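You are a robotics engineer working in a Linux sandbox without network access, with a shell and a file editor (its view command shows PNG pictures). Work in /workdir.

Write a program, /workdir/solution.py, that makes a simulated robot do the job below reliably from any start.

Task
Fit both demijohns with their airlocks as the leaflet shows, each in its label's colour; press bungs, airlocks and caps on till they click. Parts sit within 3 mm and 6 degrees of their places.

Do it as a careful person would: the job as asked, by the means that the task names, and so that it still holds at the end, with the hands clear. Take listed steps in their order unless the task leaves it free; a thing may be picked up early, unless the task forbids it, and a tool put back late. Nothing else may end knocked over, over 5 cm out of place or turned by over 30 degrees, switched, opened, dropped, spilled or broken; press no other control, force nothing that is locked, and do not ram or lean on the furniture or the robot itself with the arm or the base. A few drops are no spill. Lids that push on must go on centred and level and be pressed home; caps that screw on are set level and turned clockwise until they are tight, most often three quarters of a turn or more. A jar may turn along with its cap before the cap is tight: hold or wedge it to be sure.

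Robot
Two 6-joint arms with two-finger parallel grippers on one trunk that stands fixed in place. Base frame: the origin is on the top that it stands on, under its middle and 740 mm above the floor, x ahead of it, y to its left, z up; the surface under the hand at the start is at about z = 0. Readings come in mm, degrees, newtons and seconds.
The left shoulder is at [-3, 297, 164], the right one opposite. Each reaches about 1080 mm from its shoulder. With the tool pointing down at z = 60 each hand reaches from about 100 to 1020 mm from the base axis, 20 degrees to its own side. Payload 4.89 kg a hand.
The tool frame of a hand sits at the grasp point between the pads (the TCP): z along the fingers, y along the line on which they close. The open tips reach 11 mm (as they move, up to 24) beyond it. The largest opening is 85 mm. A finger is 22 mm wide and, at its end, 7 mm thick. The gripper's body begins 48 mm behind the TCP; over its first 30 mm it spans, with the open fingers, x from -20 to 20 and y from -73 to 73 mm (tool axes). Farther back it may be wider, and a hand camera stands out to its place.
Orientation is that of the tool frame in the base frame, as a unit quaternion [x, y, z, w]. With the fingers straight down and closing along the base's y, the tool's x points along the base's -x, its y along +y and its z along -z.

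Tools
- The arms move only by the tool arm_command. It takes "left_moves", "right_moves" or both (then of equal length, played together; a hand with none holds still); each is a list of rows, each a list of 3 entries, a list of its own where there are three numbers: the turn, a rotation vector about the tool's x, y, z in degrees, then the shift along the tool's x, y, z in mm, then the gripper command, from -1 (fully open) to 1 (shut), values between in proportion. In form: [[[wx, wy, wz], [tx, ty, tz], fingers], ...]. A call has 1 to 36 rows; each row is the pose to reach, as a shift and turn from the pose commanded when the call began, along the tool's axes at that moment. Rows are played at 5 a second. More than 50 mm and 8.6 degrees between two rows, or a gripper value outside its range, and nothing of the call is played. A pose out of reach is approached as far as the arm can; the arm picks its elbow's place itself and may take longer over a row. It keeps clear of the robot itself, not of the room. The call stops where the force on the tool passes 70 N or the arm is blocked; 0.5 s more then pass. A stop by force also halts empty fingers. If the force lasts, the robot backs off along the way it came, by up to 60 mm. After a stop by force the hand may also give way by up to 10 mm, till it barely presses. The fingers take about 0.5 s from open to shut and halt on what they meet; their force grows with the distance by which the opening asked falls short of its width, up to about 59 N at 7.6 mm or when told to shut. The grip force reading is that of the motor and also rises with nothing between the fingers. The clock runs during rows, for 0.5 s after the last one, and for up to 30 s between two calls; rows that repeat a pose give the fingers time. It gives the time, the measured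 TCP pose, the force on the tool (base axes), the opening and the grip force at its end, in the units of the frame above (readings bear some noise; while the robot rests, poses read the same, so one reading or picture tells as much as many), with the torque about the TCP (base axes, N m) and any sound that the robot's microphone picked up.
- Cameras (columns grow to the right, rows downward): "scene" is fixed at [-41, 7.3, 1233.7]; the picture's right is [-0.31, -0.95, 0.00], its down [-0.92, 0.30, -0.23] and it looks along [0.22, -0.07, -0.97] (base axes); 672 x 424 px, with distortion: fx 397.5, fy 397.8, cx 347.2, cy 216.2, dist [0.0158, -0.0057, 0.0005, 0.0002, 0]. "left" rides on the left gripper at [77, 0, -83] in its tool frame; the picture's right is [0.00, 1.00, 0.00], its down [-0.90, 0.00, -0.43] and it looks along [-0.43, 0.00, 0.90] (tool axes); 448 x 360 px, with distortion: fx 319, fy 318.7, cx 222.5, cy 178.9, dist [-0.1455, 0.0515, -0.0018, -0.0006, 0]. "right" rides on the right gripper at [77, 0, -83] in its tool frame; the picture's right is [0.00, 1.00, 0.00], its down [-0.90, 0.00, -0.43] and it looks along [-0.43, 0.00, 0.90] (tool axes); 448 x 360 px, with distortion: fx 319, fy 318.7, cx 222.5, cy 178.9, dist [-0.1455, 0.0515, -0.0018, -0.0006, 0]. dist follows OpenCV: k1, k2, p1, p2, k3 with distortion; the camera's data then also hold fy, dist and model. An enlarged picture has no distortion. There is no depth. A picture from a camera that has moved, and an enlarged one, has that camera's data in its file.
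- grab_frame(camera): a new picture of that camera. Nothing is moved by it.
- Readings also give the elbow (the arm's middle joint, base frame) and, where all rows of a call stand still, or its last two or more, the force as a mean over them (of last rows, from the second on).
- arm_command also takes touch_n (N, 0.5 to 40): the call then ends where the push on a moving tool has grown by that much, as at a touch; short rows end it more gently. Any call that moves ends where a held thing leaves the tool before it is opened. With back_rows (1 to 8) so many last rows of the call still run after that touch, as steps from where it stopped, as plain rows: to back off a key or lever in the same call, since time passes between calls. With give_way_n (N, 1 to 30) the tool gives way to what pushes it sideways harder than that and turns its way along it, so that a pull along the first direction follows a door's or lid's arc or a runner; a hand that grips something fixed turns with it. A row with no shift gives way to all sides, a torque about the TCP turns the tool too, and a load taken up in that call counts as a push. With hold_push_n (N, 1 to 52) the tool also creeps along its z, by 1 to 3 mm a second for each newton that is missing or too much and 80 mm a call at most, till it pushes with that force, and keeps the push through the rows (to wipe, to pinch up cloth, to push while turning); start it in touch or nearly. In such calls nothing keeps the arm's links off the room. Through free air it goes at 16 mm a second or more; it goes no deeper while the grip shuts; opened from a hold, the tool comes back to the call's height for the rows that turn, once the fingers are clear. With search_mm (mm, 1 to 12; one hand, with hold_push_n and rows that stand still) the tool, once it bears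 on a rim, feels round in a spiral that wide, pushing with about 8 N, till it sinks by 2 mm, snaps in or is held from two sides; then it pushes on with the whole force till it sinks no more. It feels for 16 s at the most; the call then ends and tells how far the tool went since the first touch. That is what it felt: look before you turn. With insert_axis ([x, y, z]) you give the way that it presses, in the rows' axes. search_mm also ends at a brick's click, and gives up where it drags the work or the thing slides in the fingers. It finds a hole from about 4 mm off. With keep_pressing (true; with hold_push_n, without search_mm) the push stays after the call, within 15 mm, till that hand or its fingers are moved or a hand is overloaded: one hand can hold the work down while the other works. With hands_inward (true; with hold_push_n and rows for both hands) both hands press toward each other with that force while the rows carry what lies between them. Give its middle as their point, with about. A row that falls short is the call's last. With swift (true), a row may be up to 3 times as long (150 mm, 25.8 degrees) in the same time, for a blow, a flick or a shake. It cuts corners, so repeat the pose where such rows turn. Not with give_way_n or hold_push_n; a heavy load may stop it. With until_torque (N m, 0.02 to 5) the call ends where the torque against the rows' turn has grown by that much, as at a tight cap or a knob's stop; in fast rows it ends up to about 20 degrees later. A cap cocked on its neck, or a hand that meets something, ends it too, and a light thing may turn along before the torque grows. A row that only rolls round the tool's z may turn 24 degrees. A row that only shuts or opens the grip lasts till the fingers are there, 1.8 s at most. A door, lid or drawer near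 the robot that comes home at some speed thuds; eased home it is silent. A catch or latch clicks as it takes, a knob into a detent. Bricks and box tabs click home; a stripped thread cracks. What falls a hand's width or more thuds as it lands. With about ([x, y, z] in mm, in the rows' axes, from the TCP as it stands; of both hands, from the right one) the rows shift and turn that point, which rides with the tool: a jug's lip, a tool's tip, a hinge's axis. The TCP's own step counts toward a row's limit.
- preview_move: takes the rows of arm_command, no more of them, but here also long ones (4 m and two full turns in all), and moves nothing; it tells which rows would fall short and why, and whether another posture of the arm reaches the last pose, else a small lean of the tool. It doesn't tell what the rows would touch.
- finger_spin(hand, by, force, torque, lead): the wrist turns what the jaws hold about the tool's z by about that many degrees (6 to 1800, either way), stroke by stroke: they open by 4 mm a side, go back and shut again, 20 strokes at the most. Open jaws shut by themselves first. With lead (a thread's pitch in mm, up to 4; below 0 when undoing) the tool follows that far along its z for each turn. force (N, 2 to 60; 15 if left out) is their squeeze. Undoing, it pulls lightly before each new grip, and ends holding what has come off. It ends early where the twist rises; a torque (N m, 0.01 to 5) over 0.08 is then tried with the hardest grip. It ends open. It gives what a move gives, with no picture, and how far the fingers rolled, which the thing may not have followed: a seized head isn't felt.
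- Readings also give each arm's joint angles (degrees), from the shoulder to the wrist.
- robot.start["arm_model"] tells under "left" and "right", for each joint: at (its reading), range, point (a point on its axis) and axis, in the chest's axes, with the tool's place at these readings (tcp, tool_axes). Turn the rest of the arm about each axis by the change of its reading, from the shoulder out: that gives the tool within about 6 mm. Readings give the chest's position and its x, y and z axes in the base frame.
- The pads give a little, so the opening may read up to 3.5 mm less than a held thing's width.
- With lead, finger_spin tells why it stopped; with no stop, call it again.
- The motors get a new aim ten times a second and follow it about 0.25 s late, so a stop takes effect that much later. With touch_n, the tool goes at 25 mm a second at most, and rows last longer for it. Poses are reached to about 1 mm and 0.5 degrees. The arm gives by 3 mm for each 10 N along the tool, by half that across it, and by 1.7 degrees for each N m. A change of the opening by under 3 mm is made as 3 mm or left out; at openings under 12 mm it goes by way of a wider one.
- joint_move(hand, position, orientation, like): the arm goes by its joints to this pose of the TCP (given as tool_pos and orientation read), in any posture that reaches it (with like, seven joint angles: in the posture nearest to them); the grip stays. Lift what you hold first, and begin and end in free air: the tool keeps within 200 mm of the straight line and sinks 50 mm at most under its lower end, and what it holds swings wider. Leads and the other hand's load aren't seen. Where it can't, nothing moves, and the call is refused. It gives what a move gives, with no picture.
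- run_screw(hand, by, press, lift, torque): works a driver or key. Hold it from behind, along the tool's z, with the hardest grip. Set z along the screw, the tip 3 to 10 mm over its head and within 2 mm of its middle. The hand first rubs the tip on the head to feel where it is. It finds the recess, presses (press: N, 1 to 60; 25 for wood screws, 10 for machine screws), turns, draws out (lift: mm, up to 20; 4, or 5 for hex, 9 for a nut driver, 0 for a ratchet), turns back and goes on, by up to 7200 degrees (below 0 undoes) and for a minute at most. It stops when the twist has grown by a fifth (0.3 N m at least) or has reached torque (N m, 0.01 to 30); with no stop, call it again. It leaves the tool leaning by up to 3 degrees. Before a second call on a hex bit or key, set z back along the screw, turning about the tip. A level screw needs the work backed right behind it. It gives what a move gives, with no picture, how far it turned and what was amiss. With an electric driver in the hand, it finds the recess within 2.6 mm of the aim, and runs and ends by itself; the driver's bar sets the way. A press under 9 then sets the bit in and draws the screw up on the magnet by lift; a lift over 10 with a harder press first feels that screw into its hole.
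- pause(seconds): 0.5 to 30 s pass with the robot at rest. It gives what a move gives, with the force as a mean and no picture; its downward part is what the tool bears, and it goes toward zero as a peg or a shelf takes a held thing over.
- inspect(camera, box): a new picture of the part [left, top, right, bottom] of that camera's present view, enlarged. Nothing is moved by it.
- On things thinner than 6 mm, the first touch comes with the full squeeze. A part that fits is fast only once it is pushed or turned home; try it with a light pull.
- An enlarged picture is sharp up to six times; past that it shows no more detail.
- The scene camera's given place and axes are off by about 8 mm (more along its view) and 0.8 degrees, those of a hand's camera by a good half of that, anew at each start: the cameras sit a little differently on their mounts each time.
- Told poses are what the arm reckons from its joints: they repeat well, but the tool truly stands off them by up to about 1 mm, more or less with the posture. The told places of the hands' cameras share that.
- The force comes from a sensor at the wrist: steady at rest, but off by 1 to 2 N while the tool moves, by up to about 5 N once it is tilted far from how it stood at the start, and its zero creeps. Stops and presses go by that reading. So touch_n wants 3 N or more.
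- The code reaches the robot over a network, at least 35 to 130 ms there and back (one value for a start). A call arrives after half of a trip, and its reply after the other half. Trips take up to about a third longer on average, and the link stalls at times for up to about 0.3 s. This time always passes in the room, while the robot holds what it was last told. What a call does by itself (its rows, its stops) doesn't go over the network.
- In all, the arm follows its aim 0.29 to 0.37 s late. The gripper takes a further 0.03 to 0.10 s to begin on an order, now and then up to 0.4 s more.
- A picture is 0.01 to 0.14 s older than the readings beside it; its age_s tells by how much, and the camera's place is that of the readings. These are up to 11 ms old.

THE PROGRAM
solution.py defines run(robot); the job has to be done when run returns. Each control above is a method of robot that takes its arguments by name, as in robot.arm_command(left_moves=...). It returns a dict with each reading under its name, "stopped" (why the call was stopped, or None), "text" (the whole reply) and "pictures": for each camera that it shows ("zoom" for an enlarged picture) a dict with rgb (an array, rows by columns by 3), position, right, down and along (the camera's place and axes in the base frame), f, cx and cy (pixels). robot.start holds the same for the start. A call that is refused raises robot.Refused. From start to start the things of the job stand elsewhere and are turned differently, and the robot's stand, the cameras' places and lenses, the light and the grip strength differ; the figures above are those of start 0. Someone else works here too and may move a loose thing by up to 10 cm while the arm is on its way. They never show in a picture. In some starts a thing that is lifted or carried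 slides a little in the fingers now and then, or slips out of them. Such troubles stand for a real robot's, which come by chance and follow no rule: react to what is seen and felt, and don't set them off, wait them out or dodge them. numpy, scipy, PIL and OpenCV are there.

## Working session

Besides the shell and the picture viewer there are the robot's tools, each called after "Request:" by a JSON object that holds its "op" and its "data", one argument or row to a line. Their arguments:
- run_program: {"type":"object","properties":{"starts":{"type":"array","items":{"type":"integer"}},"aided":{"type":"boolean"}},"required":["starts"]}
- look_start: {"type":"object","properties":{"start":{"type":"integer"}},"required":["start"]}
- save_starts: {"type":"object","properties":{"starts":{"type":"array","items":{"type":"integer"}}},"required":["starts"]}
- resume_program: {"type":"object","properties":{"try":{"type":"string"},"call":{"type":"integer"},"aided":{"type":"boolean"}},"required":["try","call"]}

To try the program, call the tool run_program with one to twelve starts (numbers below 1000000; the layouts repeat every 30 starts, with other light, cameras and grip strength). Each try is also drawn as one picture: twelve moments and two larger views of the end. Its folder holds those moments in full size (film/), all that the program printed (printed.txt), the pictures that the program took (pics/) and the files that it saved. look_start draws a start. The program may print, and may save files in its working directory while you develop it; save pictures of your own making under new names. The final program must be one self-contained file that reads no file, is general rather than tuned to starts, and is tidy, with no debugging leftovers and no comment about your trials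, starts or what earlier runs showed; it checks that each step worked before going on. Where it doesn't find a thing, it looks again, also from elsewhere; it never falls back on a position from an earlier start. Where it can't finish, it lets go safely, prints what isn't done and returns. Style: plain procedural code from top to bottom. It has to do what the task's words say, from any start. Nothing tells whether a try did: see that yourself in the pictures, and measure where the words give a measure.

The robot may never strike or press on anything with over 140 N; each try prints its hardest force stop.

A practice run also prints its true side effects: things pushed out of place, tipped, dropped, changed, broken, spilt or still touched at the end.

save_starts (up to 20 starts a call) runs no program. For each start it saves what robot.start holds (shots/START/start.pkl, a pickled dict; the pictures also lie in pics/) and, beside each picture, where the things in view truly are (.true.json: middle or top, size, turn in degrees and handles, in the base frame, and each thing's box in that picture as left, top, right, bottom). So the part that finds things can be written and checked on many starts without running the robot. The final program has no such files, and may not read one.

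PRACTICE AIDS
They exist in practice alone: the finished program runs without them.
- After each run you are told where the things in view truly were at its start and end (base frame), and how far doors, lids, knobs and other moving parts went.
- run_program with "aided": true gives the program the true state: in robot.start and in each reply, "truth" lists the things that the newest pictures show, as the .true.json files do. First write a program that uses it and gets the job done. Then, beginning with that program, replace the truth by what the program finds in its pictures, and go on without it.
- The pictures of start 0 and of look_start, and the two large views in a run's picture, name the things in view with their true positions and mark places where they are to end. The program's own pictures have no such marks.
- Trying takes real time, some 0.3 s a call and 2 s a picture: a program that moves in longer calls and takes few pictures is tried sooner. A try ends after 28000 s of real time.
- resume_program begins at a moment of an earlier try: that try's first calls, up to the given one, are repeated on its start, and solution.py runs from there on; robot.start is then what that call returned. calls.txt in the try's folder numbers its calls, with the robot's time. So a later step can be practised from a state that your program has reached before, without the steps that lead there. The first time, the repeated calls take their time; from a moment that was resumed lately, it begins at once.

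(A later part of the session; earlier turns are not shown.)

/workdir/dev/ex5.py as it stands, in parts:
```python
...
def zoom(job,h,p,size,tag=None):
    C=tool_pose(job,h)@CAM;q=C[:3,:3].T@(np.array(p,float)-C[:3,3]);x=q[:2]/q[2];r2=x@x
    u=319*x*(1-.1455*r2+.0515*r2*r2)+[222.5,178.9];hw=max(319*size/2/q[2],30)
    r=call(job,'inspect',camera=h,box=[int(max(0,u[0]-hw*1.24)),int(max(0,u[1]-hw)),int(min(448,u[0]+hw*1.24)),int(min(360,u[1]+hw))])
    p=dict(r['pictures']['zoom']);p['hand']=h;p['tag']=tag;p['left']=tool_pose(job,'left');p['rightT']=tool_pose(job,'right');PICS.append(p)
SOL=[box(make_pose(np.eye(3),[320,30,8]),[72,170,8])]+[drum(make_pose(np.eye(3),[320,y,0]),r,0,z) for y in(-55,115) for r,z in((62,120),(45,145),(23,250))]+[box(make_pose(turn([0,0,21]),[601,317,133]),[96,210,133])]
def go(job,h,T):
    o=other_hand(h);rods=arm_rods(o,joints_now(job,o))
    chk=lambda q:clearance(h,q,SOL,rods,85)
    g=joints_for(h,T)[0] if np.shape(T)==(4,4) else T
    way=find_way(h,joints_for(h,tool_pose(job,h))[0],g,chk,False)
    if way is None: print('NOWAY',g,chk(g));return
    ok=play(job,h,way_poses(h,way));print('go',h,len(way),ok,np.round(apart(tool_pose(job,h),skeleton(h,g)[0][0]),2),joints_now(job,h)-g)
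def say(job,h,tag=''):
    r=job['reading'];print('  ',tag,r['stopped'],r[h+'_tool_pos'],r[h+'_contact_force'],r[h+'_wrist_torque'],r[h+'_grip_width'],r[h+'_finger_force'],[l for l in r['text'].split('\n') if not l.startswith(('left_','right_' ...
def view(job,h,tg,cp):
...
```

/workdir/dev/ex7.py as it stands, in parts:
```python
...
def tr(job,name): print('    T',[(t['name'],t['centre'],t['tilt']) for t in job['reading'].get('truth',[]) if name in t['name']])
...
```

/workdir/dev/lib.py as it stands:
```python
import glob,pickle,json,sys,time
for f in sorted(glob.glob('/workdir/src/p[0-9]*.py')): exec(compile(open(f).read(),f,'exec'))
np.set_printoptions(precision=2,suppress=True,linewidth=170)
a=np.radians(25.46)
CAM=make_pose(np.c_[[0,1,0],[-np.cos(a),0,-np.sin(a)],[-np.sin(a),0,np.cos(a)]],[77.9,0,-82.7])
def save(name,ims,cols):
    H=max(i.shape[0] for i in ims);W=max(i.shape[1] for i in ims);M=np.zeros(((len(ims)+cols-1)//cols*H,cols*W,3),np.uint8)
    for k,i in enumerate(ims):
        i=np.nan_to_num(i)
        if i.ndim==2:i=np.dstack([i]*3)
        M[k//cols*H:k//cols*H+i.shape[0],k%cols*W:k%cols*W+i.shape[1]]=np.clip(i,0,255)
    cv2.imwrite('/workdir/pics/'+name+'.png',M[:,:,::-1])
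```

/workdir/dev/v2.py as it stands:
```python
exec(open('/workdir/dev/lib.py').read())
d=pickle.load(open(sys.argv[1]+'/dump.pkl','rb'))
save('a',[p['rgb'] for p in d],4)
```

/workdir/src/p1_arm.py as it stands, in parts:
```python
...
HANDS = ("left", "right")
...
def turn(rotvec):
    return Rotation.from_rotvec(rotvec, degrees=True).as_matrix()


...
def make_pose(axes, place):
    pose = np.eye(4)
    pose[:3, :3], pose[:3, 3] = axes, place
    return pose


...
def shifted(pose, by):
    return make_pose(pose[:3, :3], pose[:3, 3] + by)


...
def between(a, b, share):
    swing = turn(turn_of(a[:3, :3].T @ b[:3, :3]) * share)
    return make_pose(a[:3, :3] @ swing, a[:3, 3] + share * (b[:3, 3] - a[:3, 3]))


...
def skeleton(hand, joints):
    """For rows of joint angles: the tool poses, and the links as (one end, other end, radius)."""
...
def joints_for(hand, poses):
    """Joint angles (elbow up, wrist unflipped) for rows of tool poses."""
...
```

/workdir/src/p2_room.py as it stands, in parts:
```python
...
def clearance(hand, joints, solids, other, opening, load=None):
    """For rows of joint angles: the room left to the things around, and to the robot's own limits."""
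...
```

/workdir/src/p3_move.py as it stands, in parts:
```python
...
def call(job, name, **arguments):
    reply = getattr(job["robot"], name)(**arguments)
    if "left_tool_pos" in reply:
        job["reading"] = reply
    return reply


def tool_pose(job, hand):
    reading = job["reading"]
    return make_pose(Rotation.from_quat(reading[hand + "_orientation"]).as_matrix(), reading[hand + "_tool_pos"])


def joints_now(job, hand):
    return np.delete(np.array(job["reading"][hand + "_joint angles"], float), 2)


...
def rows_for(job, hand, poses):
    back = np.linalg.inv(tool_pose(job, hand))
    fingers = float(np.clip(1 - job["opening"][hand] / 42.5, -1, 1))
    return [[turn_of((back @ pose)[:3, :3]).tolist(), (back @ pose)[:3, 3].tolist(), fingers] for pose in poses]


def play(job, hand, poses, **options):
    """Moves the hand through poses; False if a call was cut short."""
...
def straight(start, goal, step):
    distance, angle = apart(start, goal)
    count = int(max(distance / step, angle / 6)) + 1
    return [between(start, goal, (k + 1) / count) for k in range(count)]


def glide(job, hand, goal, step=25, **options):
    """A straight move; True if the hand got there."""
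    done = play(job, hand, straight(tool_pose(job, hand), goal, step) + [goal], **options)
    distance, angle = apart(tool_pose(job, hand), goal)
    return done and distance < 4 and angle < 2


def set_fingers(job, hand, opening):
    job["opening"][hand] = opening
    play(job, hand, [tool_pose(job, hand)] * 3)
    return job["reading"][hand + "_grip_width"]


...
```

View /workdir/runs/013_start52/film.png

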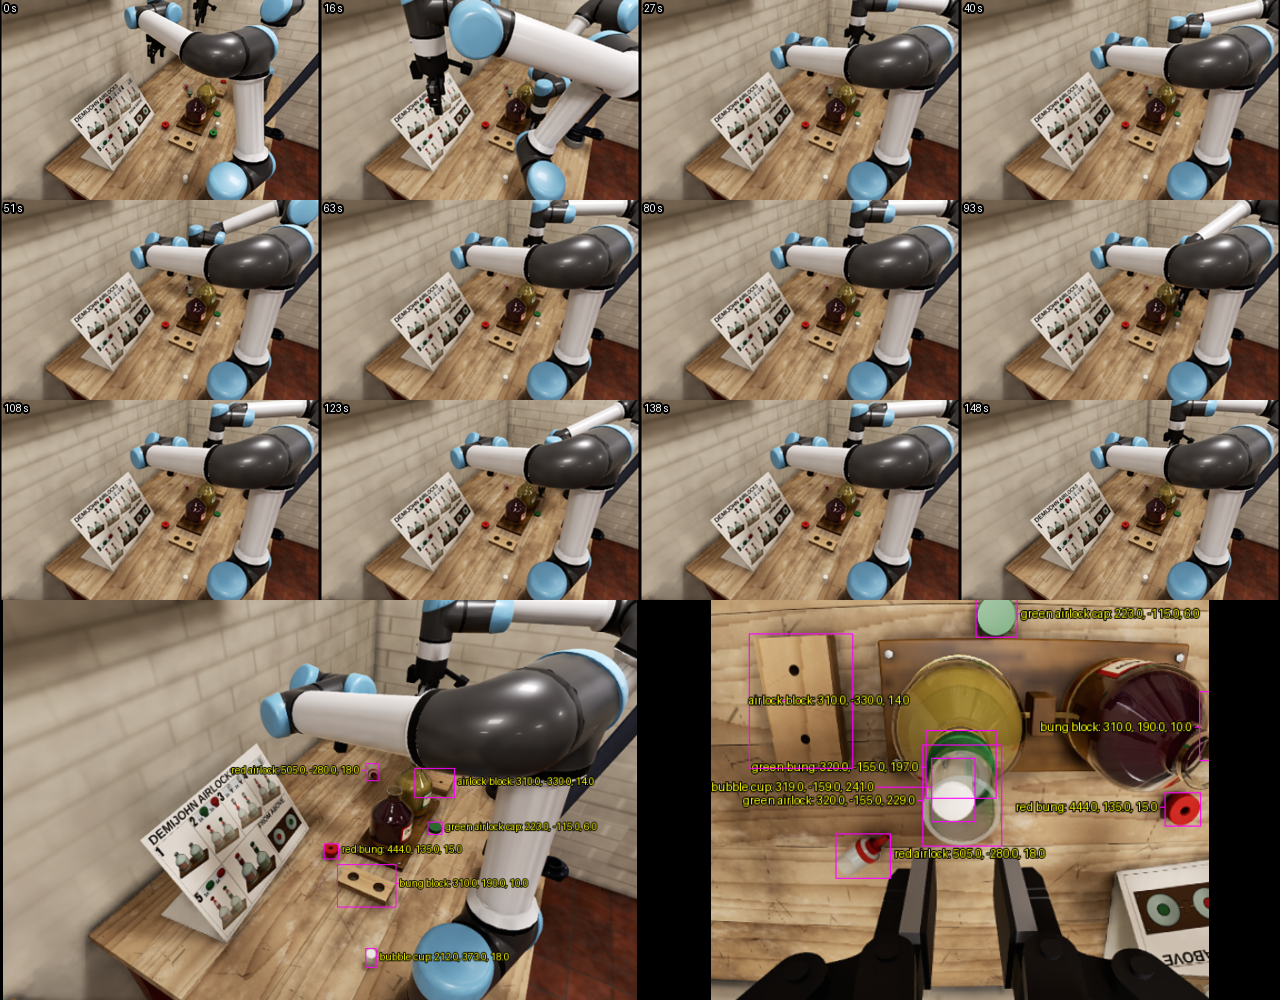

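```bash
cd /workdir; cat > dev/t10.py <<'E'
exec(open('/workdir/dev/lib.py').read())
def down(p,yaw=0,tilt=0): return make_pose(turn([0,0,yaw])@np.diag([-1.,1,-1])@turn([0,tilt,0]),p)
for z in (55,35,25):
    q=joints_for('right',down([223,-113,z]));print(q,clearance('right',q,[],[],60))
    for n,(a,b,r) in skeleton('right',q)[1].items(): print('  ',n,a,b,r)
E
python3 dev/t10.py
```

```text
[[ 39.36  -5.84 143.51 137.67  90.    39.36]] (array([34.78]), array([34.98]))
   foot [[  60. -420.    0.]] [[  60. -420.  184.]] 62
   shoulder [[  35.9  -390.62  164.  ]] [[ -40.2  -297.84  164.  ]] 62
   upper [[ -27.52 -313.3   164.  ]] [[ -60.96 -340.73  586.79]] 52
   elbow [[  13.87 -431.97  586.79]] [[ -68.57 -331.45  586.79]] 60
   fore [[  22.12 -442.02  586.79]] [[ 226.22 -274.61  297.  ]] 42
   wrist [[ 238.9  -290.08  297.  ]] [[ 150.12 -181.83  297.  ]] 44
   link [[ 130.22 -189.1   297.  ]] [[ 223. -113.  297.]] 42
[[ 39.36  -2.3  144.96 142.66  90.    39.36]] (array([14.78]), array([32.08]))
   foot [[  60. -420.    0.]] [[  60. -420.  184.]] 62
   shoulder [[  35.9  -390.62  164.  ]] [[ -40.2  -297.84  164.  ]] 62
   upper [[ -27.52 -313.3   164.  ]] [[ -40.7  -324.11  588.66]] 52
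   elbow [[  34.14 -415.35  588.66]] [[ -48.31 -314.83  588.66]] 60
   fore [[  42.38 -425.4   588.66]] [[ 226.22 -274.61  277.  ]] 42
   wrist [[ 238.9  -290.08  277.  ]] [[ 150.12 -181.83  277.  ]] 44
   link [[ 130.22 -189.1   277.  ]] [[ 223. -113.  277.]] 42
[[ 39.36  -0.38 145.61 145.23  90.    39.36]] (array([4.78]), array([30.78]))
   foot [[  60. -420.    0.]] [[  60. -420.  184.]] 62
   shoulder [[  35.9  -390.62  164.  ]] [[ -40.2  -297.84  164.  ]] 62
   upper [[ -27.52 -313.3   164.  ]] [[ -29.72 -315.11  588.99]] 52
   elbow [[  45.11 -406.35  588.99]] [[ -37.33 -305.83  588.99]] 60
   fore [[  53.35 -416.4   588.99]] [[ 226.22 -274.61  267.  ]] 42
   wrist [[ 238.9  -290.08  267.  ]] [[ 150.12 -181.83  267.  ]] 44
   link [[ 130.22 -189.1   267.  ]] [[ 223. -113.  267.]] 42
```

```bash
cd /workdir; head -2 dev/ex7.py > dev/ex7h.py; cat > dev/ex8.py <<'E'
def body(job):
    L,R=HANDS
    N=[320,-155]
    def side(name): zoom(job,L,N+[240],130,name);tr(job,name)
    job['opening'][R]=60;c=[223,-113]
    say(job,R,'start');print(joints_now(job,R))
    rows=rows_for(job,R,straight(tool_pose(job,R),down(c+[25],0),10))
    print(job['robot'].preview_move(right_moves=rows)['text'])
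    glide(job,R,down(c+[25],0));say(job,R,'down');print(joints_now(job,R));zoom(job,R,c+[6],120);tr(job,'cap')
    glide(job,R,down(c+[25],0));say(job,R,'down');print(joints_now(job,R))
    set_fingers(job,R,36);say(job,R,'grip');zoom(job,R,c+[6],120);tr(job,'cap')
    glide(job,R,down(c+[170],0));say(job,R,'up');go(job,R,down(N+[360],0))
    glide(job,R,down(N+[310],0));side('green airlock cap');glide(job,R,down(N+[250],0),step=3,touch_n=5);say(job,R,'touch');side('green airlock cap')
    set_fingers(job,R,60);glide(job,R,down(N+[320],0));side('green airlock cap');set_fingers(job,R,20)
    glide(job,R,down(N+[250],0),step=3,touch_n=5);say(job,R,'touch')
    for f in (10,20,30,40):
        play(job,R,[tool_pose(job,R)]*6,hold_push_n=f);say(job,R,f)
    glide(job,R,down(N+[360],0));side('')
E
cat > dev/mk.sh <<'E'
cd /workdir/src; cat p1_arm.py p2_room.py p3_move.py ../dev/ex5.py ../dev/ex7h.py ../dev/$1 > ../solution.py
E
sed -i "s/if not l.startswith(('left_','right_','chest','left joints','right joints'))/if l.startswith(('heard','felt','search'))/; s/r\['stopped'\],r\[h+'_tool_pos'\]/str(r['stopped'])[:70],r[h+'_tool_pos']/" dev/ex5.py; sh dev/mk.sh ex8.py
```

```text
(no output)
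```

Request:
{"op": "resume_program", "data": {
  "try": "013_start52",
  "call": 61,
  "aided": true
}}

```text
start 52: the program ran to its end; ended at 151 s after 23 calls; force stops 2, the hardest at 85 N; side effects: none; picture: runs/014_start52/film.png
truly, at the start (base frame, mm): bubble cup middle [191.0, -6.0, 18.0], turned -34.0 degrees; bubble cup middle [212.0, 373.0, 18.0], turned -137.0 degrees; red bung middle [444.0, 135.0, 15.0], turned -52.0 degrees; red airlock middle [505.0, -280.0, 18.0], turned -53.0 degrees; red airlock cap middle [295.0, -494.0, 6.0], turned -67.0 degrees; green bung middle [192.0, 64.0, 15.0], turned 39.0 degrees; green airlock middle [442.0, -197.0, 39.0], turned -34.0 degrees; green airlock cap middle [223.0, -113.0, 6.0], turned -5.0 degrees; airlock leaflet middle [629.0, 292.0, 133.0], turned -84.0 degrees
truly, at the end (base frame, mm): bubble cup middle [319.0, -159.0, 241.0], turned -34.0 degrees; bubble cup middle [212.0, 373.0, 18.0], turned -137.0 degrees; red bung middle [444.0, 135.0, 15.0], turned -52.0 degrees; red airlock middle [505.0, -280.0, 18.0], turned -53.0 degrees; red airlock cap middle [295.0, -494.0, 6.0], turned -67.0 degrees; green bung middle [320.0, -155.0, 197.0], turned 42.0 degrees; green airlock middle [320.0, -155.0, 229.0], turned -34.0 degrees; green airlock cap middle [222.0, -111.0, 6.0], turned -4.0 degrees; airlock block middle [310.0, -330.0, 14.0], turned -90.0 degrees; bung block middle [310.0, 190.0, 10.0], turned -90.0 degrees
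   start None [222.7, -113.4, 55.4] [1.0, -1.0, -1.0] [0.13, 0.14, -0.01] 59.5 0.0 []
[ 39.4  -6.  143.5 137.6  90.1  39.3]
every row is in reach
   down None [222.8, -111.5, 31.4] [-8.8, 5.0, 17.2] [-0.72, -1.54, 0.04] 59.5 0.1 []
[ 41.7  -1.2 145.6 146.3  92.8  41.5]
    T [('red airlock cap', [295.0, -494.0, 6.0], 0), ('green airlock cap', [223.0, -113.0, 6.0], 0)]
   down None [222.0, -110.6, 31.9] [-16.7, 6.4, 32.6] [-1.0, -3.03, 0.03] 59.5 0.1 []
[ 41.3  -1.4 145.7 146.1  92.   41.1]
   grip stopped in row 3 (right hand): the force on the tool passed its limit  [221.3, -110.4, 35.3] [-0.8, -0.2, 2.6] [0.01, -0.07, -0.02] 33.3 0.1 []
    T [('red airlock cap', [295.0, -494.0, 6.0], 0), ('green airlock cap', [223.0, -111.0, 6.0], 0)]
   up None [225.2, -113.9, 168.9] [0.5, -1.4, -1.1] [0.21, 0.06, -0.04] 35.8 0.2 []
go right 3 True [1.39 0.41] [-0.29 -0.01 -0.01  0.08 -0.2  -0.59]
    T [('green airlock cap', [222.0, -111.0, 6.0], 0)]
   touch None [320.2, -154.6, 250.0] [1.0, 0.0, -0.3] [0.0, 0.14, -0.01] 35.8 0.1 []
    T [('green airlock cap', [222.0, -111.0, 6.0], 0)]
    T [('green airlock cap', [222.0, -111.0, 6.0], 0)]
   touch stopped in row 12 (right hand): the force on the tool changed by as mu [320.3, -154.8, 291.7] [1.1, -0.7, 0.8] [0.07, 0.14, -0.01] 19.8 0.4 []
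   10 None [320.3, -154.8, 291.5] [-0.8, -1.6, 10.4] [0.05, 0.18, -0.02] 19.8 0.4 []
   20 None [320.3, -154.7, 291.4] [-2.4, -1.7, 20.3] [-0.08, 0.26, -0.02] 20.5 1.4 []
   30 None [320.3, -154.6, 291.3] [-3.8, -2.5, 30.3] [-0.09, 0.35, -0.03] 20.8 2.9 []
   40 None [320.4, -154.6, 291.4] [-5.4, -3.7, 40.3] [-0.07, 0.4, -0.02] 19.5 13.2 []
    T [('bubble cup', [319.0, -159.0, 241.0], 0), ('bubble cup', [212.0, 373.0, 18.0], 0), ('red bung', [444.0, 135.0, 15.0], 0), ('red airlock', [505.0, -280.0, 18.0], 90), ('red airlock cap', [295.0, -494.0, 6.0], 0), ('green bung', [320.0, -155.0, 197.0], 0), ('green airlock', [320.0, -155.0, 229.0], 0), ('green airlock cap', [222.0, -111.0, 6.0], 0), ('airlock block', [310.0, -330.0, 14.0], 0), ('bung block', [310.0, 190.0, 10.0], 0)]
```

```bash
cd /workdir; cat > dev/ex9.py <<'E'
def body(job):
    L,R=HANDS
    job['opening'][R]=45
    c=np.array([191,-6.])
    def where():
        call(job,'grab_frame',camera=R)
        t=min([t for t in job['reading']['truth'] if 'cup' in t['name']],key=lambda t:np.linalg.norm(np.array(t['centre'][:2])-c))
        return np.array(t['centre']),t['tilt']
    for depth,sq,op in [(5,15,28),(5,15,24),(5,15,60),(5,19,24),(3,15,28),(3,19,24),(8,15,28),(5,0,28)]:
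      for rep in range(2):
        z=36-depth+24.3
        set_fingers(job,R,40)
        glide(job,R,down([*c,z],0));w=set_fingers(job,R,sq);f=job['reading']['right_finger_force']
        glide(job,R,down([*c,z+8+depth],0));a,_=where()
        set_fingers(job,R,op);b,t=where()
        print(depth,sq,op,'w',w,f,'held',a-[*c,0],'landed',b-a,t)
        if t>5: return
        c=b[:2]
        if np.linalg.norm(c-[191,-6])>25: return
E
sh dev/mk.sh ex9.py
```

```text
(no output)
```

Request:
{"op": "resume_program", "data": {
  "try": "013_start52",
  "call": 46,
  "aided": true
}}

```text
start 52: the program ran to its end; ended at 103 s after 7 calls; force stops 1, the hardest at 84 N; side effects: none; picture: runs/015_start52/film.png
truly, at the start (base frame, mm): bubble cup middle [191.0, -6.0, 18.0], turned -34.0 degrees; bubble cup middle [212.0, 373.0, 18.0], turned -137.0 degrees; red bung middle [444.0, 135.0, 15.0], turned -52.0 degrees; red airlock middle [505.0, -280.0, 18.0], turned -53.0 degrees; red airlock cap middle [295.0, -494.0, 6.0], turned -67.0 degrees; green bung middle [192.0, 64.0, 15.0], turned 39.0 degrees; green airlock middle [442.0, -197.0, 39.0], turned -34.0 degrees; green airlock cap middle [223.0, -113.0, 6.0], turned -5.0 degrees; airlock leaflet middle [629.0, 292.0, 133.0], turned -84.0 degrees
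truly, at the end (base frame, mm): bubble cup middle [189.0, -36.0, 11.0], turned -4.0 degrees; bubble cup middle [212.0, 373.0, 18.0], turned -137.0 degrees; red bung middle [444.0, 135.0, 15.0], turned -52.0 degrees; red airlock middle [505.0, -280.0, 18.0], turned -53.0 degrees; green airlock middle [320.0, -155.0, 229.0], turned -34.0 degrees; green airlock cap middle [223.0, -113.0, 6.0], turned -5.0 degrees; bung block middle [310.0, 190.0, 10.0], turned -90.0 degrees; airlock block middle [310.0, -330.0, 14.0], turned -90.0 degrees
5 15 28 w 20.8 27.6 held [ 0.  0. 30.] landed [ -2. -30. -19.] 90
```

```bash
cd /workdir; sed -i 's/for depth,sq,op in .*/for depth,sq,op in [(5,19,22.5),(5,19,24),(5,15,22.5),(8,19,22.5),(3,19,22.5),(5,19,28),(5,19,60)]:/' dev/ex9.py; sh dev/mk.sh ex9.py
```

```text
(no output)
```

Request:
{"op": "resume_program", "data": {
  "try": "013_start52",
  "call": 46,
  "aided": true
}}

```text
start 52: the program ran to its end; ended at 103 s after 7 calls; force stops 0; side effects: none; picture: runs/016_start52/film.png
truly, at the start (base frame, mm): bubble cup middle [191.0, -6.0, 18.0], turned -34.0 degrees; bubble cup middle [212.0, 373.0, 18.0], turned -137.0 degrees; red bung middle [444.0, 135.0, 15.0], turned -52.0 degrees; red airlock middle [505.0, -280.0, 18.0], turned -53.0 degrees; red airlock cap middle [295.0, -494.0, 6.0], turned -67.0 degrees; green bung middle [192.0, 64.0, 15.0], turned 39.0 degrees; green airlock middle [442.0, -197.0, 39.0], turned -34.0 degrees; green airlock cap middle [223.0, -113.0, 6.0], turned -5.0 degrees; airlock leaflet middle [629.0, 292.0, 133.0], turned -84.0 degrees
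truly, at the end (base frame, mm): bubble cup middle [188.0, -25.0, 11.0], turned -8.0 degrees; bubble cup middle [212.0, 373.0, 18.0], turned -137.0 degrees; red bung middle [444.0, 135.0, 15.0], turned -52.0 degrees; red airlock middle [505.0, -280.0, 18.0], turned -53.0 degrees; red airlock cap middle [295.0, -494.0, 6.0], turned -67.0 degrees; green bung middle [320.0, -155.0, 197.0], turned 42.0 degrees; green airlock middle [320.0, -155.0, 229.0], turned -34.0 degrees; green airlock cap middle [223.0, -113.0, 6.0], turned -5.0 degrees; bung block middle [310.0, 190.0, 10.0], turned -90.0 degrees; airlock block middle [310.0, -330.0, 14.0], turned -90.0 degrees
5 19 22.5 w 20.8 18.5 held [ 0.  0. 30.] landed [ -3. -19. -19.] 90
```

```bash
cd /workdir; cat > dev/ex9.py <<'E'
def body(job):
    L,R=HANDS
    job['opening'][R]=45
    c=np.array([191,-6.])
    def where():
        call(job,'grab_frame',camera=R)
        t=min([t for t in job['reading']['truth'] if 'cup' in t['name']],key=lambda t:np.linalg.norm(np.array(t['centre'][:2])-c))
        return np.array(t['centre']),t['tilt']
    for depth,h,yaw in [(5,1,0),(5,3,0),(5,5,0),(5,3,60),(5,5,60),(10,3,0),(10,6,0),(10,9,0),(10,12,0),(5,8,60),(5,12,60)]:
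        z=36-depth+24.3
        set_fingers(job,R,40)
        glide(job,R,down([*c,z+1],yaw));glide(job,R,down([*c,z],yaw));w=set_fingers(job,R,19);f=job['reading']['right_finger_force']
        glide(job,R,down([*c,z+h],yaw));a,t0=where();zoom(job,R,a,60)
        set_fingers(job,R,23);b,t=where();zoom(job,R,a,60)
        print(depth,h,yaw,'w',w,f,'held',a-[*c,0],t0,'landed',b-a,t)
        if t>5: return
        c=b[:2]
        if np.linalg.norm(c-[191,-6])>25: return
E
sh dev/mk.sh ex9.py
```

```text
(no output)
```

Request:
{"op": "resume_program", "data": {
  "try": "013_start52",
  "call": 46,
  "aided": true
}}

```text
start 52: the program ran to its end; ended at 196 s after 110 calls; force stops 0; side effects: none; picture: runs/017_start52/film.png
truly, at the start (base frame, mm): bubble cup middle [191.0, -6.0, 18.0], turned -34.0 degrees; bubble cup middle [212.0, 373.0, 18.0], turned -137.0 degrees; red bung middle [444.0, 135.0, 15.0], turned -52.0 degrees; red airlock middle [505.0, -280.0, 18.0], turned -53.0 degrees; red airlock cap middle [295.0, -494.0, 6.0], turned -67.0 degrees; green bung middle [192.0, 64.0, 15.0], turned 39.0 degrees; green airlock middle [442.0, -197.0, 39.0], turned -34.0 degrees; green airlock cap middle [223.0, -113.0, 6.0], turned -5.0 degrees; airlock leaflet middle [629.0, 292.0, 133.0], turned -84.0 degrees
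truly, at the end (base frame, mm): bubble cup middle [189.0, 2.0, 18.0], turned -28.0 degrees; bubble cup middle [212.0, 373.0, 18.0], turned -137.0 degrees; red bung middle [444.0, 135.0, 15.0], turned -52.0 degrees; red airlock middle [505.0, -280.0, 18.0], turned -53.0 degrees; red airlock cap middle [295.0, -494.0, 6.0], turned -67.0 degrees; green bung middle [320.0, -155.0, 197.0], turned 42.0 degrees; green airlock middle [320.0, -155.0, 229.0], turned -34.0 degrees; green airlock cap middle [223.0, -113.0, 6.0], turned -5.0 degrees; bung block middle [310.0, 190.0, 10.0], turned -90.0 degrees; airlock block middle [310.0, -330.0, 14.0], turned -90.0 degrees
5 1 0 w 20.8 18.9 held [ 0.  0. 20.] 0 landed [ 2.  0. -2.] 0
5 3 0 w 20.8 18.5 held [ 0.  0. 20.] 0 landed [ 0.  2. -2.] 0
5 5 0 w 20.8 18.0 held [ 0.  0. 24.] 1 landed [ 0.  3. -6.] 0
5 3 60 w 20.5 18.7 held [-1. -2. 21.] 1 landed [ 2. -1. -2.] 4
5 5 60 w 20.8 48.7 held [ 1.  1. 21.] 1 landed [ 2.  0. -2.] 4
10 3 0 w 20.5 17.7 held [-1.  0. 21.] 0 landed [-1.  0. -3.] 0
10 6 0 w 20.5 18.8 held [ 1.  0. 23.] 0 landed [ 0.  0. -5.] 0
10 9 0 w 20.5 5.8 held [ 0.  0. 26.] 1 landed [ 2.  1. -8.] 0
10 12 0 w 20.8 18.1 held [ 1.  0. 30.] 0 landed [  0.   0. -12.] 0
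5 8 60 w 20.8 19.6 held [ 0.  0. 25.] 2 landed [-6.  3. -7.] 0
5 12 60 w 20.8 17.9 held [-1. -1. 29.] 0 landed [ -3.   2. -11.] 0
```

```bash
cd /workdir; cat > dev/ex10.py <<'E'
def body(job):
    L,R=HANDS
    N=[320,-155]
    def side(name): zoom(job,L,N+[250],70,name);tr(job,name)
    job['opening'][R]=0
    def drag(a,b,f):
        glide(job,R,down([N[0]+a[0],N[1]+a[1],300],0))
        glide(job,R,down([N[0]+a[0],N[1]+a[1],275],0),step=2,touch_n=3);say(job,R,'touch');side('cup')
        p=tool_pose(job,R);q=shifted(p,[b[0]-a[0],b[1]-a[1],0])
        play(job,R,[p]*3+[between(p,q,s) for s in (.2,.4,.6,.8,1,1,1)],hold_push_n=f);say(job,R,'drag');side('cup')
        p=tool_pose(job,R);play(job,R,[shifted(p,[0,0,z]) for z in (0.5,1,2,4,10,20)]);side('cup')
    drag([0,-2],[1,2],4)
    drag([0,-1.5],[0,1.5],4)
    drag([0,1.5],[0,-1.5],2)
    drag([-1,0],[1.5,0],8)
    job['opening'][R]=60;c=[223,-113];Y=60
    glide(job,R,down(N+[360],0));go(job,R,down(c+[170],Y))
    print(clearance(R,joints_for(R,down(c+[25],Y)),SOL,[],60))
    glide(job,R,down(c+[55],Y));glide(job,R,down(c+[25],Y),step=8,touch_n=8);say(job,R,'down')
    set_fingers(job,R,36);say(job,R,'grip');zoom(job,R,c+[6],120);tr(job,'cap')
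    glide(job,R,down(c+[170],Y));say(job,R,'up');go(job,R,down(N+[360],0))
    glide(job,R,down(N+[310],0));side('green airlock cap');glide(job,R,down(N+[250],0),step=3,touch_n=5);say(job,R,'touch');side('green airlock cap')
    set_fingers(job,R,60);glide(job,R,down(N+[320],0));side('green airlock cap');set_fingers(job,R,20)
    glide(job,R,down(N+[250],0),step=3,touch_n=5);say(job,R,'touch')
    for f in (10,20,30,40):
        play(job,R,[tool_pose(job,R)]*6,hold_push_n=f);say(job,R,f)
    glide(job,R,down(N+[360],0));side('')
E
sh dev/mk.sh ex10.py
```

```text
(no output)
```

Request:
{"op": "resume_program", "data": {
  "try": "013_start52",
  "call": 59,
  "aided": true
}}

```text
start 52: the program ran to its end; ended at 190 s after 51 calls; force stops 1, the hardest at 139 N; side effects: none; picture: runs/018_start52/film.png
truly, at the start (base frame, mm): bubble cup middle [191.0, -6.0, 18.0], turned -34.0 degrees; bubble cup middle [212.0, 373.0, 18.0], turned -137.0 degrees; red bung middle [444.0, 135.0, 15.0], turned -52.0 degrees; red airlock middle [505.0, -280.0, 18.0], turned -53.0 degrees; red airlock cap middle [295.0, -494.0, 6.0], turned -67.0 degrees; green bung middle [192.0, 64.0, 15.0], turned 39.0 degrees; green airlock middle [442.0, -197.0, 39.0], turned -34.0 degrees; green airlock cap middle [223.0, -113.0, 6.0], turned -5.0 degrees; airlock leaflet middle [629.0, 292.0, 133.0], turned -84.0 degrees
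truly, at the end (base frame, mm): bubble cup middle [321.0, -159.0, 241.0], turned -34.0 degrees; bubble cup middle [212.0, 373.0, 18.0], turned -137.0 degrees; red bung middle [444.0, 135.0, 15.0], turned -52.0 degrees; red airlock middle [505.0, -280.0, 18.0], turned -53.0 degrees; red airlock cap middle [295.0, -494.0, 6.0], turned -67.0 degrees; green bung middle [320.0, -155.0, 197.0], turned 42.0 degrees; green airlock middle [320.0, -155.0, 229.0], turned -34.0 degrees; green airlock cap middle [223.0, -113.0, 6.0], turned -5.0 degrees; airlock block middle [310.0, -330.0, 14.0], turned -90.0 degrees; bung block middle [310.0, 190.0, 10.0], turned -90.0 degrees
.2] [0.07, 0.14, -0.02] 0.0 39.0 []
    T [('bubble cup', [320.0, -160.0, 241.0], 0), ('bubble cup', [212.0, 373.0, 18.0], 0)]
    T [('bubble cup', [320.0, -160.0, 241.0], 0), ('bubble cup', [212.0, 373.0, 18.0], 0)]
   touch stopped in row 11 (right hand): the force on the tool changed by as mu [319.0, -154.5, 282.7] [0.4, -0.4, 0.9] [0.03, 0.06, -0.01] 0.0 39.3 []
    T [('bubble cup', [320.0, -160.0, 241.0], 0), ('bubble cup', [212.0, 373.0, 18.0], 0)]
   drag None [320.3, -154.5, 282.7] [-2.8, 1.1, 8.6] [-0.05, 0.29, -0.02] 0.0 38.9 []
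    T [('bubble cup', [321.0, -160.0, 241.0], 1), ('bubble cup', [212.0, 373.0, 18.0], 0)]
    T [('bubble cup', [321.0, -159.0, 241.0], 0), ('bubble cup', [212.0, 373.0, 18.0], 0)]
go right 3 True [0.6 0.2] [-0.06 -0.06  0.04 -0.11  0.   -0.26]
(array([-32.52]), array([30.78]))
   down stopped in row 2 (right hand): the force on the tool changed by as muc [222.7, -112.4, 111.9] [0.5, -0.7, -0.8] [0.09, 0.08, -0.02] 60.5 0.1 []
   grip None [222.7, -112.3, 112.1] [0.2, -1.1, -0.9] [0.15, 0.0, -0.01] 36.5 0.3 []
    T [('red airlock cap', [295.0, -494.0, 6.0], 0), ('green airlock cap', [223.0, -113.0, 6.0], 0)]
   up None [223.3, -113.0, 170.3] [1.0, -1.1, -1.0] [0.15, 0.13, -0.03] 36.5 0.1 []
go right 3 True [0.81 0.36] [ 0.21  0.29 -0.21 -0.12  0.2   0.21]
    T [('green airlock cap', [223.0, -113.0, 6.0], 0)]
   touch None [320.2, -155.7, 249.6] [0.5, -0.4, -0.3] [0.04, 0.08, 0.0] 36.5 0.1 []
    T [('green airlock cap', [223.0, -113.0, 6.0], 0)]
    T [('green airlock cap', [223.0, -113.0, 6.0], 0)]
   touch stopped in row 12 (right hand): the force on the tool changed by as mu [320.0, -155.0, 291.9] [1.3, -1.2, 0.3] [0.16, 0.19, 0.0] 20.5 0.0 []
   10 None [320.0, -155.1, 291.8] [-0.9, -2.7, 10.4] [0.04, 0.11, -0.01] 20.5 0.0 []
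   20 None [320.0, -155.0, 291.7] [-2.1, -3.0, 20.3] [0.03, 0.26, -0.01] 20.8 1.1 []
   30 None [320.0, -154.9, 291.6] [-3.7, -3.6, 30.0] [-0.04, 0.34, -0.01] 20.8 2.7 []
   40 None [319.9, -155.0, 291.6] [-5.0, -4.9, 39.7] [0.03, 0.41, -0.01] 19.5 13.2 []
    T [('bubble cup', [321.0, -159.0, 241.0], 0), ('bubble cup', [212.0, 373.0, 18.0], 0), ('red bung', [444.0, 135.0, 15.0], 0), ('red airlock', [505.0, -280.0, 18.0], 90), ('red airlock cap', [295.0, -494.0, 6.0], 0), ('green bung', [320.0, -155.0, 197.0], 0), ('green airlock', [320.0, -155.0, 229.0], 0), ('green airlock cap', [223.0, -113.0, 6.0], 0), ('airlock block', [310.0, -330.0, 14.0], 0), ('bung block', [310.0, 190.0, 10.0], 0)]
```

```bash
cd /workdir; head -32 runs/018_start52/printed.txt | sed "s/, ('bubble cup', \[212.*//" | cut -c1-200; python3 dev/v2.py runs/018_start52; cat runs/018_start52/calls.txt | sed -n '56,100p' | tr '\n' ';'
```

```text
   touch stopped in row 11 (right hand): the force on the tool changed by as mu [319.8, -156.7, 282.8] [0.9, -0.1, 0.3] [0.01, 0.12, 0.0] 0.0 39.4 []
    T [('bubble cup', [319.0, -159.0, 241.0], 0)
   drag None [320.4, -153.1, 283.3] [-0.2, -1.1, 5.1] [-0.04, 0.15, -0.01] 0.0 39.6 []
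    T [('bubble cup', [320.0, -157.0, 242.0], 5)
    T [('bubble cup', [320.0, -159.0, 241.0], 0)
   touch stopped in row 11 (right hand): the force on the tool changed by as mu [320.0, -157.0, 282.6] [1.2, 0.1, 0.3] [0.0, 0.15, -0.02] 0.0 39.7 []
    T [('bubble cup', [320.0, -159.0, 241.0], 0)
   drag None [319.9, -153.6, 283.1] [1.7, -1.2, 2.6] [0.04, 0.15, -0.02] 0.0 39.3 []
    T [('bubble cup', [320.0, -157.0, 242.0], 5)
    T [('bubble cup', [320.0, -159.0, 241.0], 0)
   touch stopped in row 11 (right hand): the force on the tool changed by as mu [320.0, -153.2, 282.6] [0.7, -1.1, 0.5] [0.14, 0.09, -0.02] 0.0 39.3 []
    T [('bubble cup', [320.0, -159.0, 241.0], 1)
   drag None [320.1, -155.3, 282.5] [1.3, 1.3, 2.2] [0.07, 0.14, -0.02] 0.0 39.0 []
    T [('bubble cup', [320.0, -160.0, 241.0], 0)
    T [('bubble cup', [320.0, -160.0, 241.0], 0)
   touch stopped in row 11 (right hand): the force on the tool changed by as mu [319.0, -154.5, 282.7] [0.4, -0.4, 0.9] [0.03, 0.06, -0.01] 0.0 39.3 []
    T [('bubble cup', [320.0, -160.0, 241.0], 0)
   drag None [320.3, -154.5, 282.7] [-2.8, 1.1, 8.6] [-0.05, 0.29, -0.02] 0.0 38.9 []
    T [('bubble cup', [321.0, -160.0, 241.0], 1)
    T [('bubble cup', [321.0, -159.0, 241.0], 0)
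go right 3 True [0.6 0.2] [-0.06 -0.06  0.04 -0.11  0.   -0.26]
(array([-32.52]), array([30.78]))
   down stopped in row 2 (right hand): the force on the tool changed by as muc [222.7, -112.4, 111.9] [0.5, -0.7, -0.8] [0.09, 0.08, -0.02] 60.5 0.1 []
   grip None [222.7, -112.3, 112.1] [0.2, -1.1, -0.9] [0.15, 0.0, -0.01] 36.5 0.3 []
    T [('red airlock cap', [295.0, -494.0, 6.0], 0), ('green airlock cap', [223.0, -113.0, 6.0], 0)]
   up None [223.3, -113.0, 170.3] [1.0, -1.1, -1.0] [0.15, 0.13, -0.03] 36.5 0.1 []
go right 3 True [0.81 0.36] [ 0.21  0.29 -0.21 -0.12  0.2   0.21]
    T [('green airlock cap', [223.0, -113.0, 6.0], 0)]
   touch None [320.2, -155.7, 249.6] [0.5, -0.4, -0.3] [0.04, 0.08, 0.0] 36.5 0.1 []
    T [('green airlock cap', [223.0, -113.0, 6.0], 0)]
    T [('green airlock cap', [223.0, -113.0, 6.0], 0)]
   touch stopped in row 12 (right hand): the force on the tool changed by as mu [320.0, -155.0, 291.9] [1.3, -1.2, 0.3] [0.16, 0.19, 0.0] 20.5 0.0 []
56 110.2 s inspect;57 111.8 s arm_command;58 112.0 s inspect;59 112.1 s inspect;60 113.7 s arm_command;61 116.6 s arm_command;62 116.7 s inspect;63 119.5 s arm_command;64 119.7 s inspect;65 121.6 s arm_command;66 121.8 s inspect;67 122.9 s arm_command;68 125.8 s arm_command;69 126.0 s inspect;70 128.8 s arm_command;71 128.9 s inspect;72 130.9 s arm_command;73 131.0 s inspect;74 132.2 s arm_command;75 135.1 s arm_command;76 135.2 s inspect;77 138.0 s arm_command;78 138.1 s inspect;79 140.1 s arm_command;80 140.2 s inspect;81 141.4 s arm_command;82 144.3 s arm_command;83 144.4 s inspect;84 147.2 s arm_command;85 147.4 s inspect;86 149.3 s arm_command;87 149.5 s inspect;88 151.1 s arm_command;89 155.3 s arm_command;90 156.8 s arm_command;91 158.1 s arm_command;92 159.7 s arm_command;93 159.8 s inspect;94 161.3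 s arm_command;95 165.6 s arm_command;96 167.0 s arm_command;97 167.1 s inspect;98 172.3 s arm_command;99 172.4 s inspect;100 174.0 s arm_command;
```

View /workdir/pics/a.png

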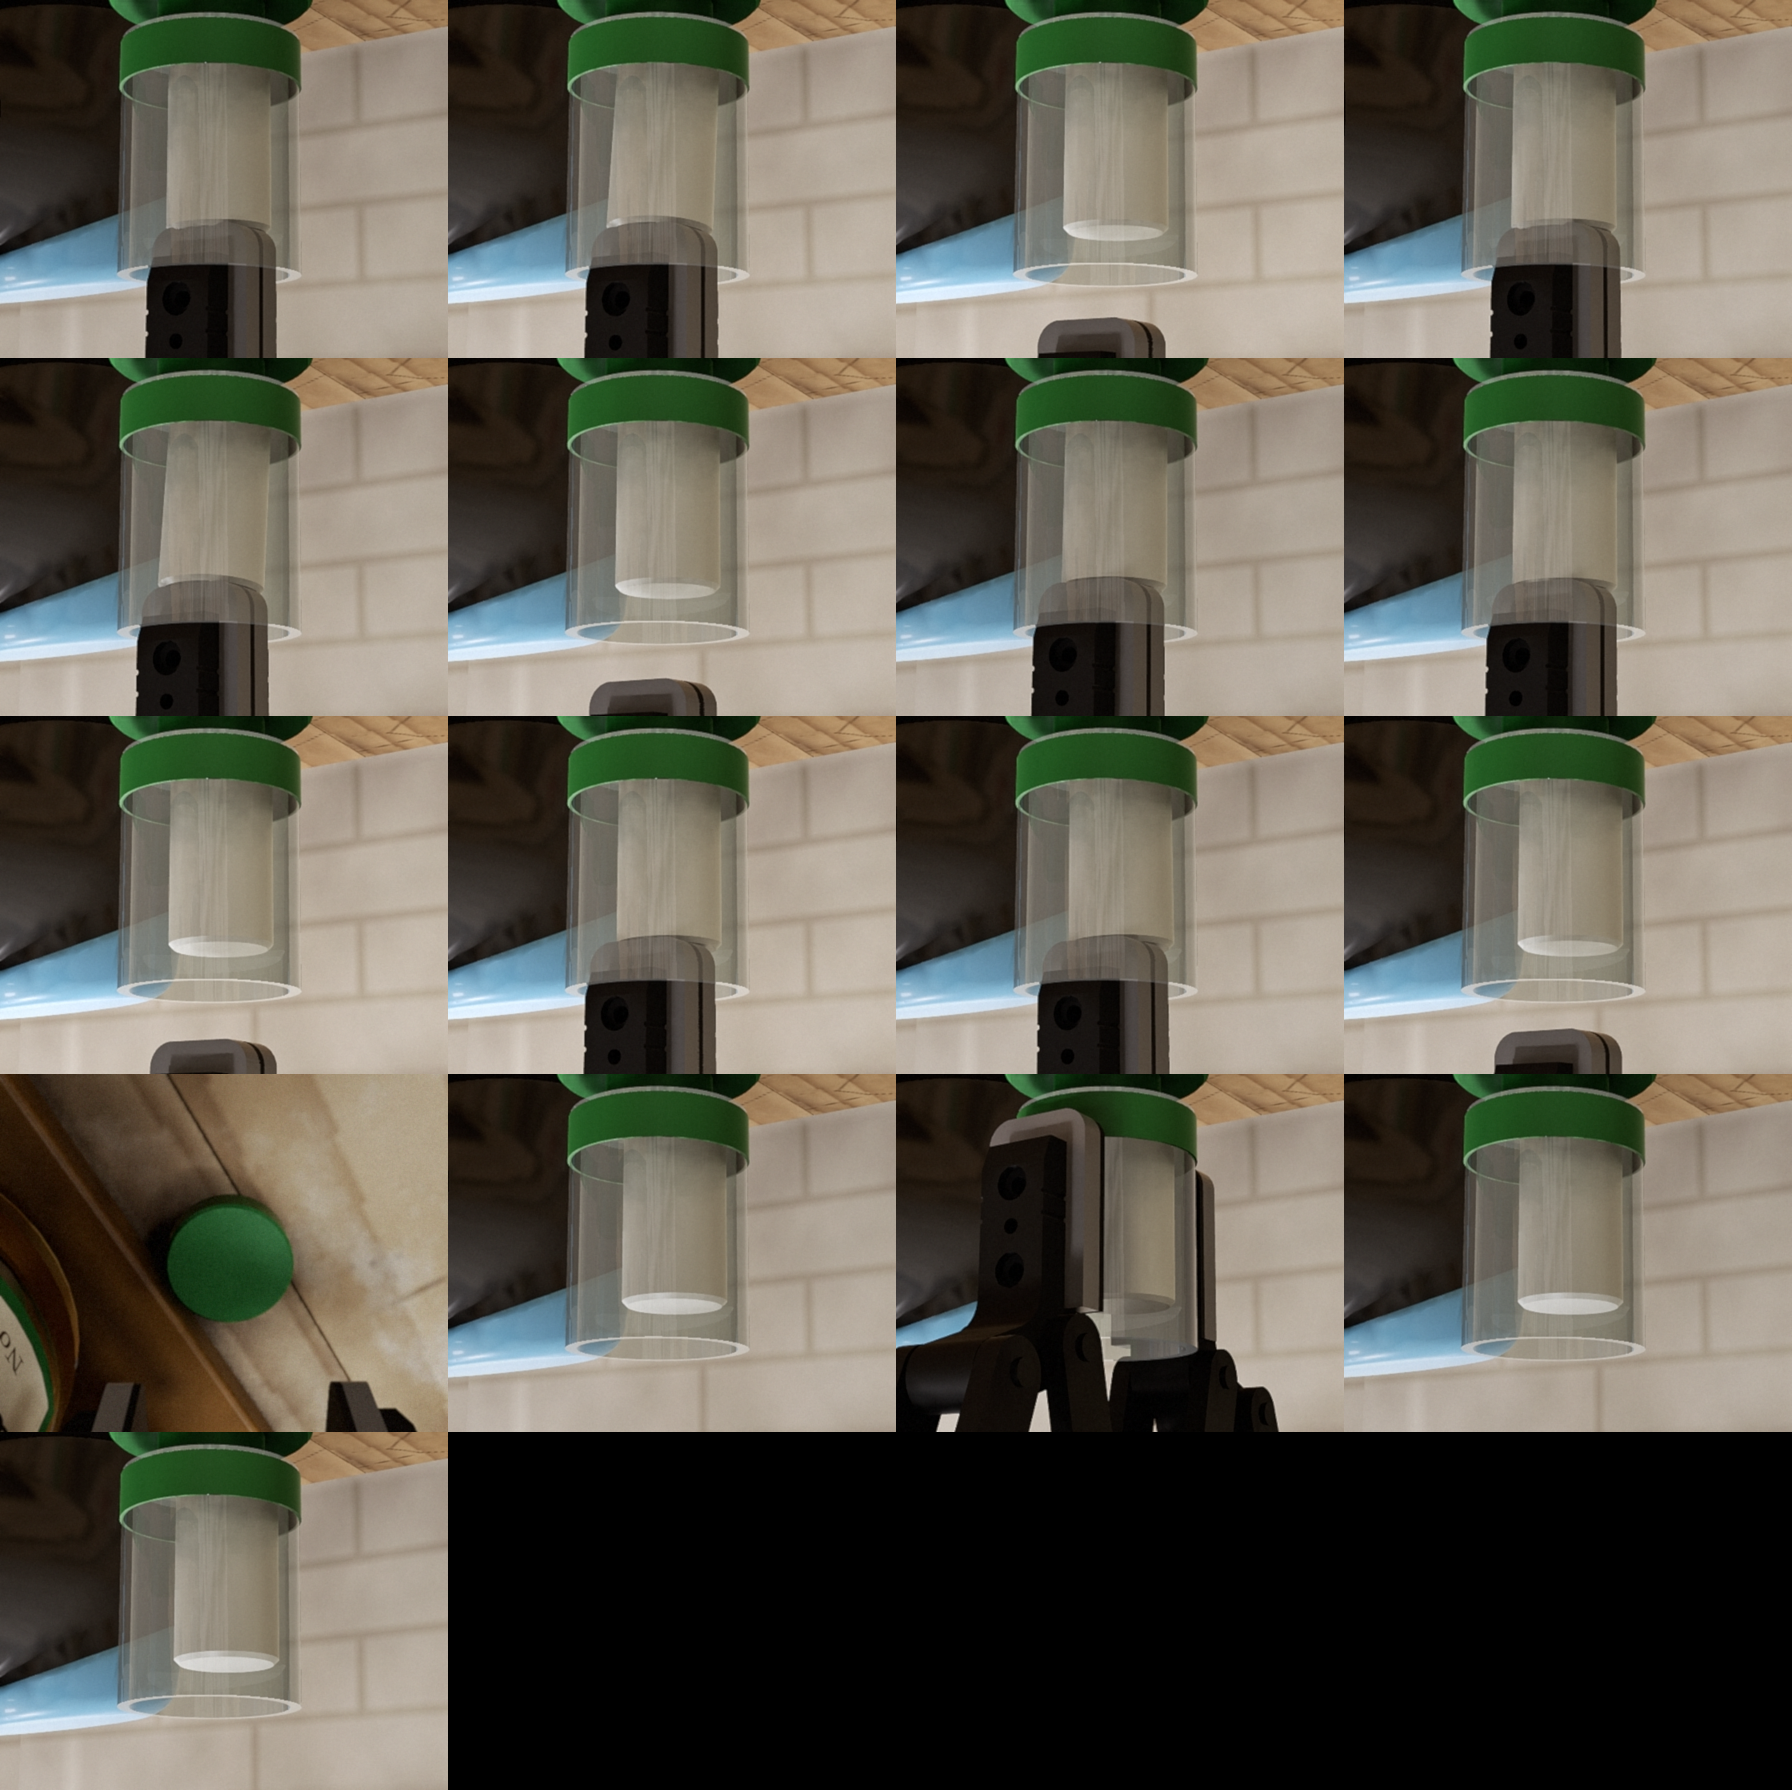

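```bash
cd /workdir; cat > dev/ex10.py <<'E'
def body(job):
    L,R=HANDS
    N=[320,-155]
    def side(name): zoom(job,L,N+[250],70,name);tr(job,name)
    job['opening'][R]=0
    def drag(a,b,f):
        d=np.array(b)-a;Y=np.degrees(np.arctan2(d[1],d[0]));Y=(Y+80)%180-80
        glide(job,R,down([N[0]+a[0],N[1]+a[1],300],Y));glide(job,R,down([N[0]+a[0],N[1]+a[1],296],Y))
        glide(job,R,down([N[0]+a[0],N[1]+a[1],275],Y),step=2,touch_n=3);say(job,R,'touch');side('cup')
        p=tool_pose(job,R);q=shifted(p,[b[0]-a[0],b[1]-a[1],0])
        play(job,R,[p]*3+[between(p,q,s) for s in (.2,.4,.6,.8,1,1,1)],hold_push_n=f);say(job,R,'drag');side('cup')
        p=tool_pose(job,R);play(job,R,[shifted(p,[0,0,z]) for z in (0.5,1,2,4,10,20)]);side('cup')
    drag([0,-2],[0.5,2],8)
    drag([0,-1.5],[0,1.5],4)
    drag([0,1.5],[0,-1.5],4)
    drag([-1,0],[1.5,0],4)
    job['opening'][R]=55;c=[223,-113]
    best=max(((clearance(R,joints_for(R,[down(c+[z],Y,t) for z in (25,60,100,170)]),SOL,[],55)[0].min(),Y,t) for Y in range(-90,90,10) for t in (0,)));print(best);Y=best[1]
    if best[0]<0: return
    glide(job,R,down(N+[360],0));go(job,R,down(c+[170],Y))
    glide(job,R,down(c+[55],Y),touch_n=8);glide(job,R,down(c+[25],Y),step=8,touch_n=8);say(job,R,'down')
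    set_fingers(job,R,36);say(job,R,'grip');zoom(job,R,c+[6],120);tr(job,'cap')
    glide(job,R,down(c+[170],Y));say(job,R,'up');go(job,R,down(N+[360],0))
    glide(job,R,down(N+[310],0));side('green airlock cap');glide(job,R,down(N+[250],0),step=3,touch_n=5);say(job,R,'touch');side('green airlock cap')
    set_fingers(job,R,60);glide(job,R,down(N+[320],0));side('green airlock cap');set_fingers(job,R,20)
    glide(job,R,down(N+[250],0),step=3,touch_n=5);say(job,R,'touch')
    for f in (10,20,30,40):
        play(job,R,[tool_pose(job,R)]*6,hold_push_n=f);say(job,R,f)
    glide(job,R,down(N+[360],0));side('green airlock cap');side('cup')
E
sh dev/mk.sh ex10.py
```

```text
(no output)
```

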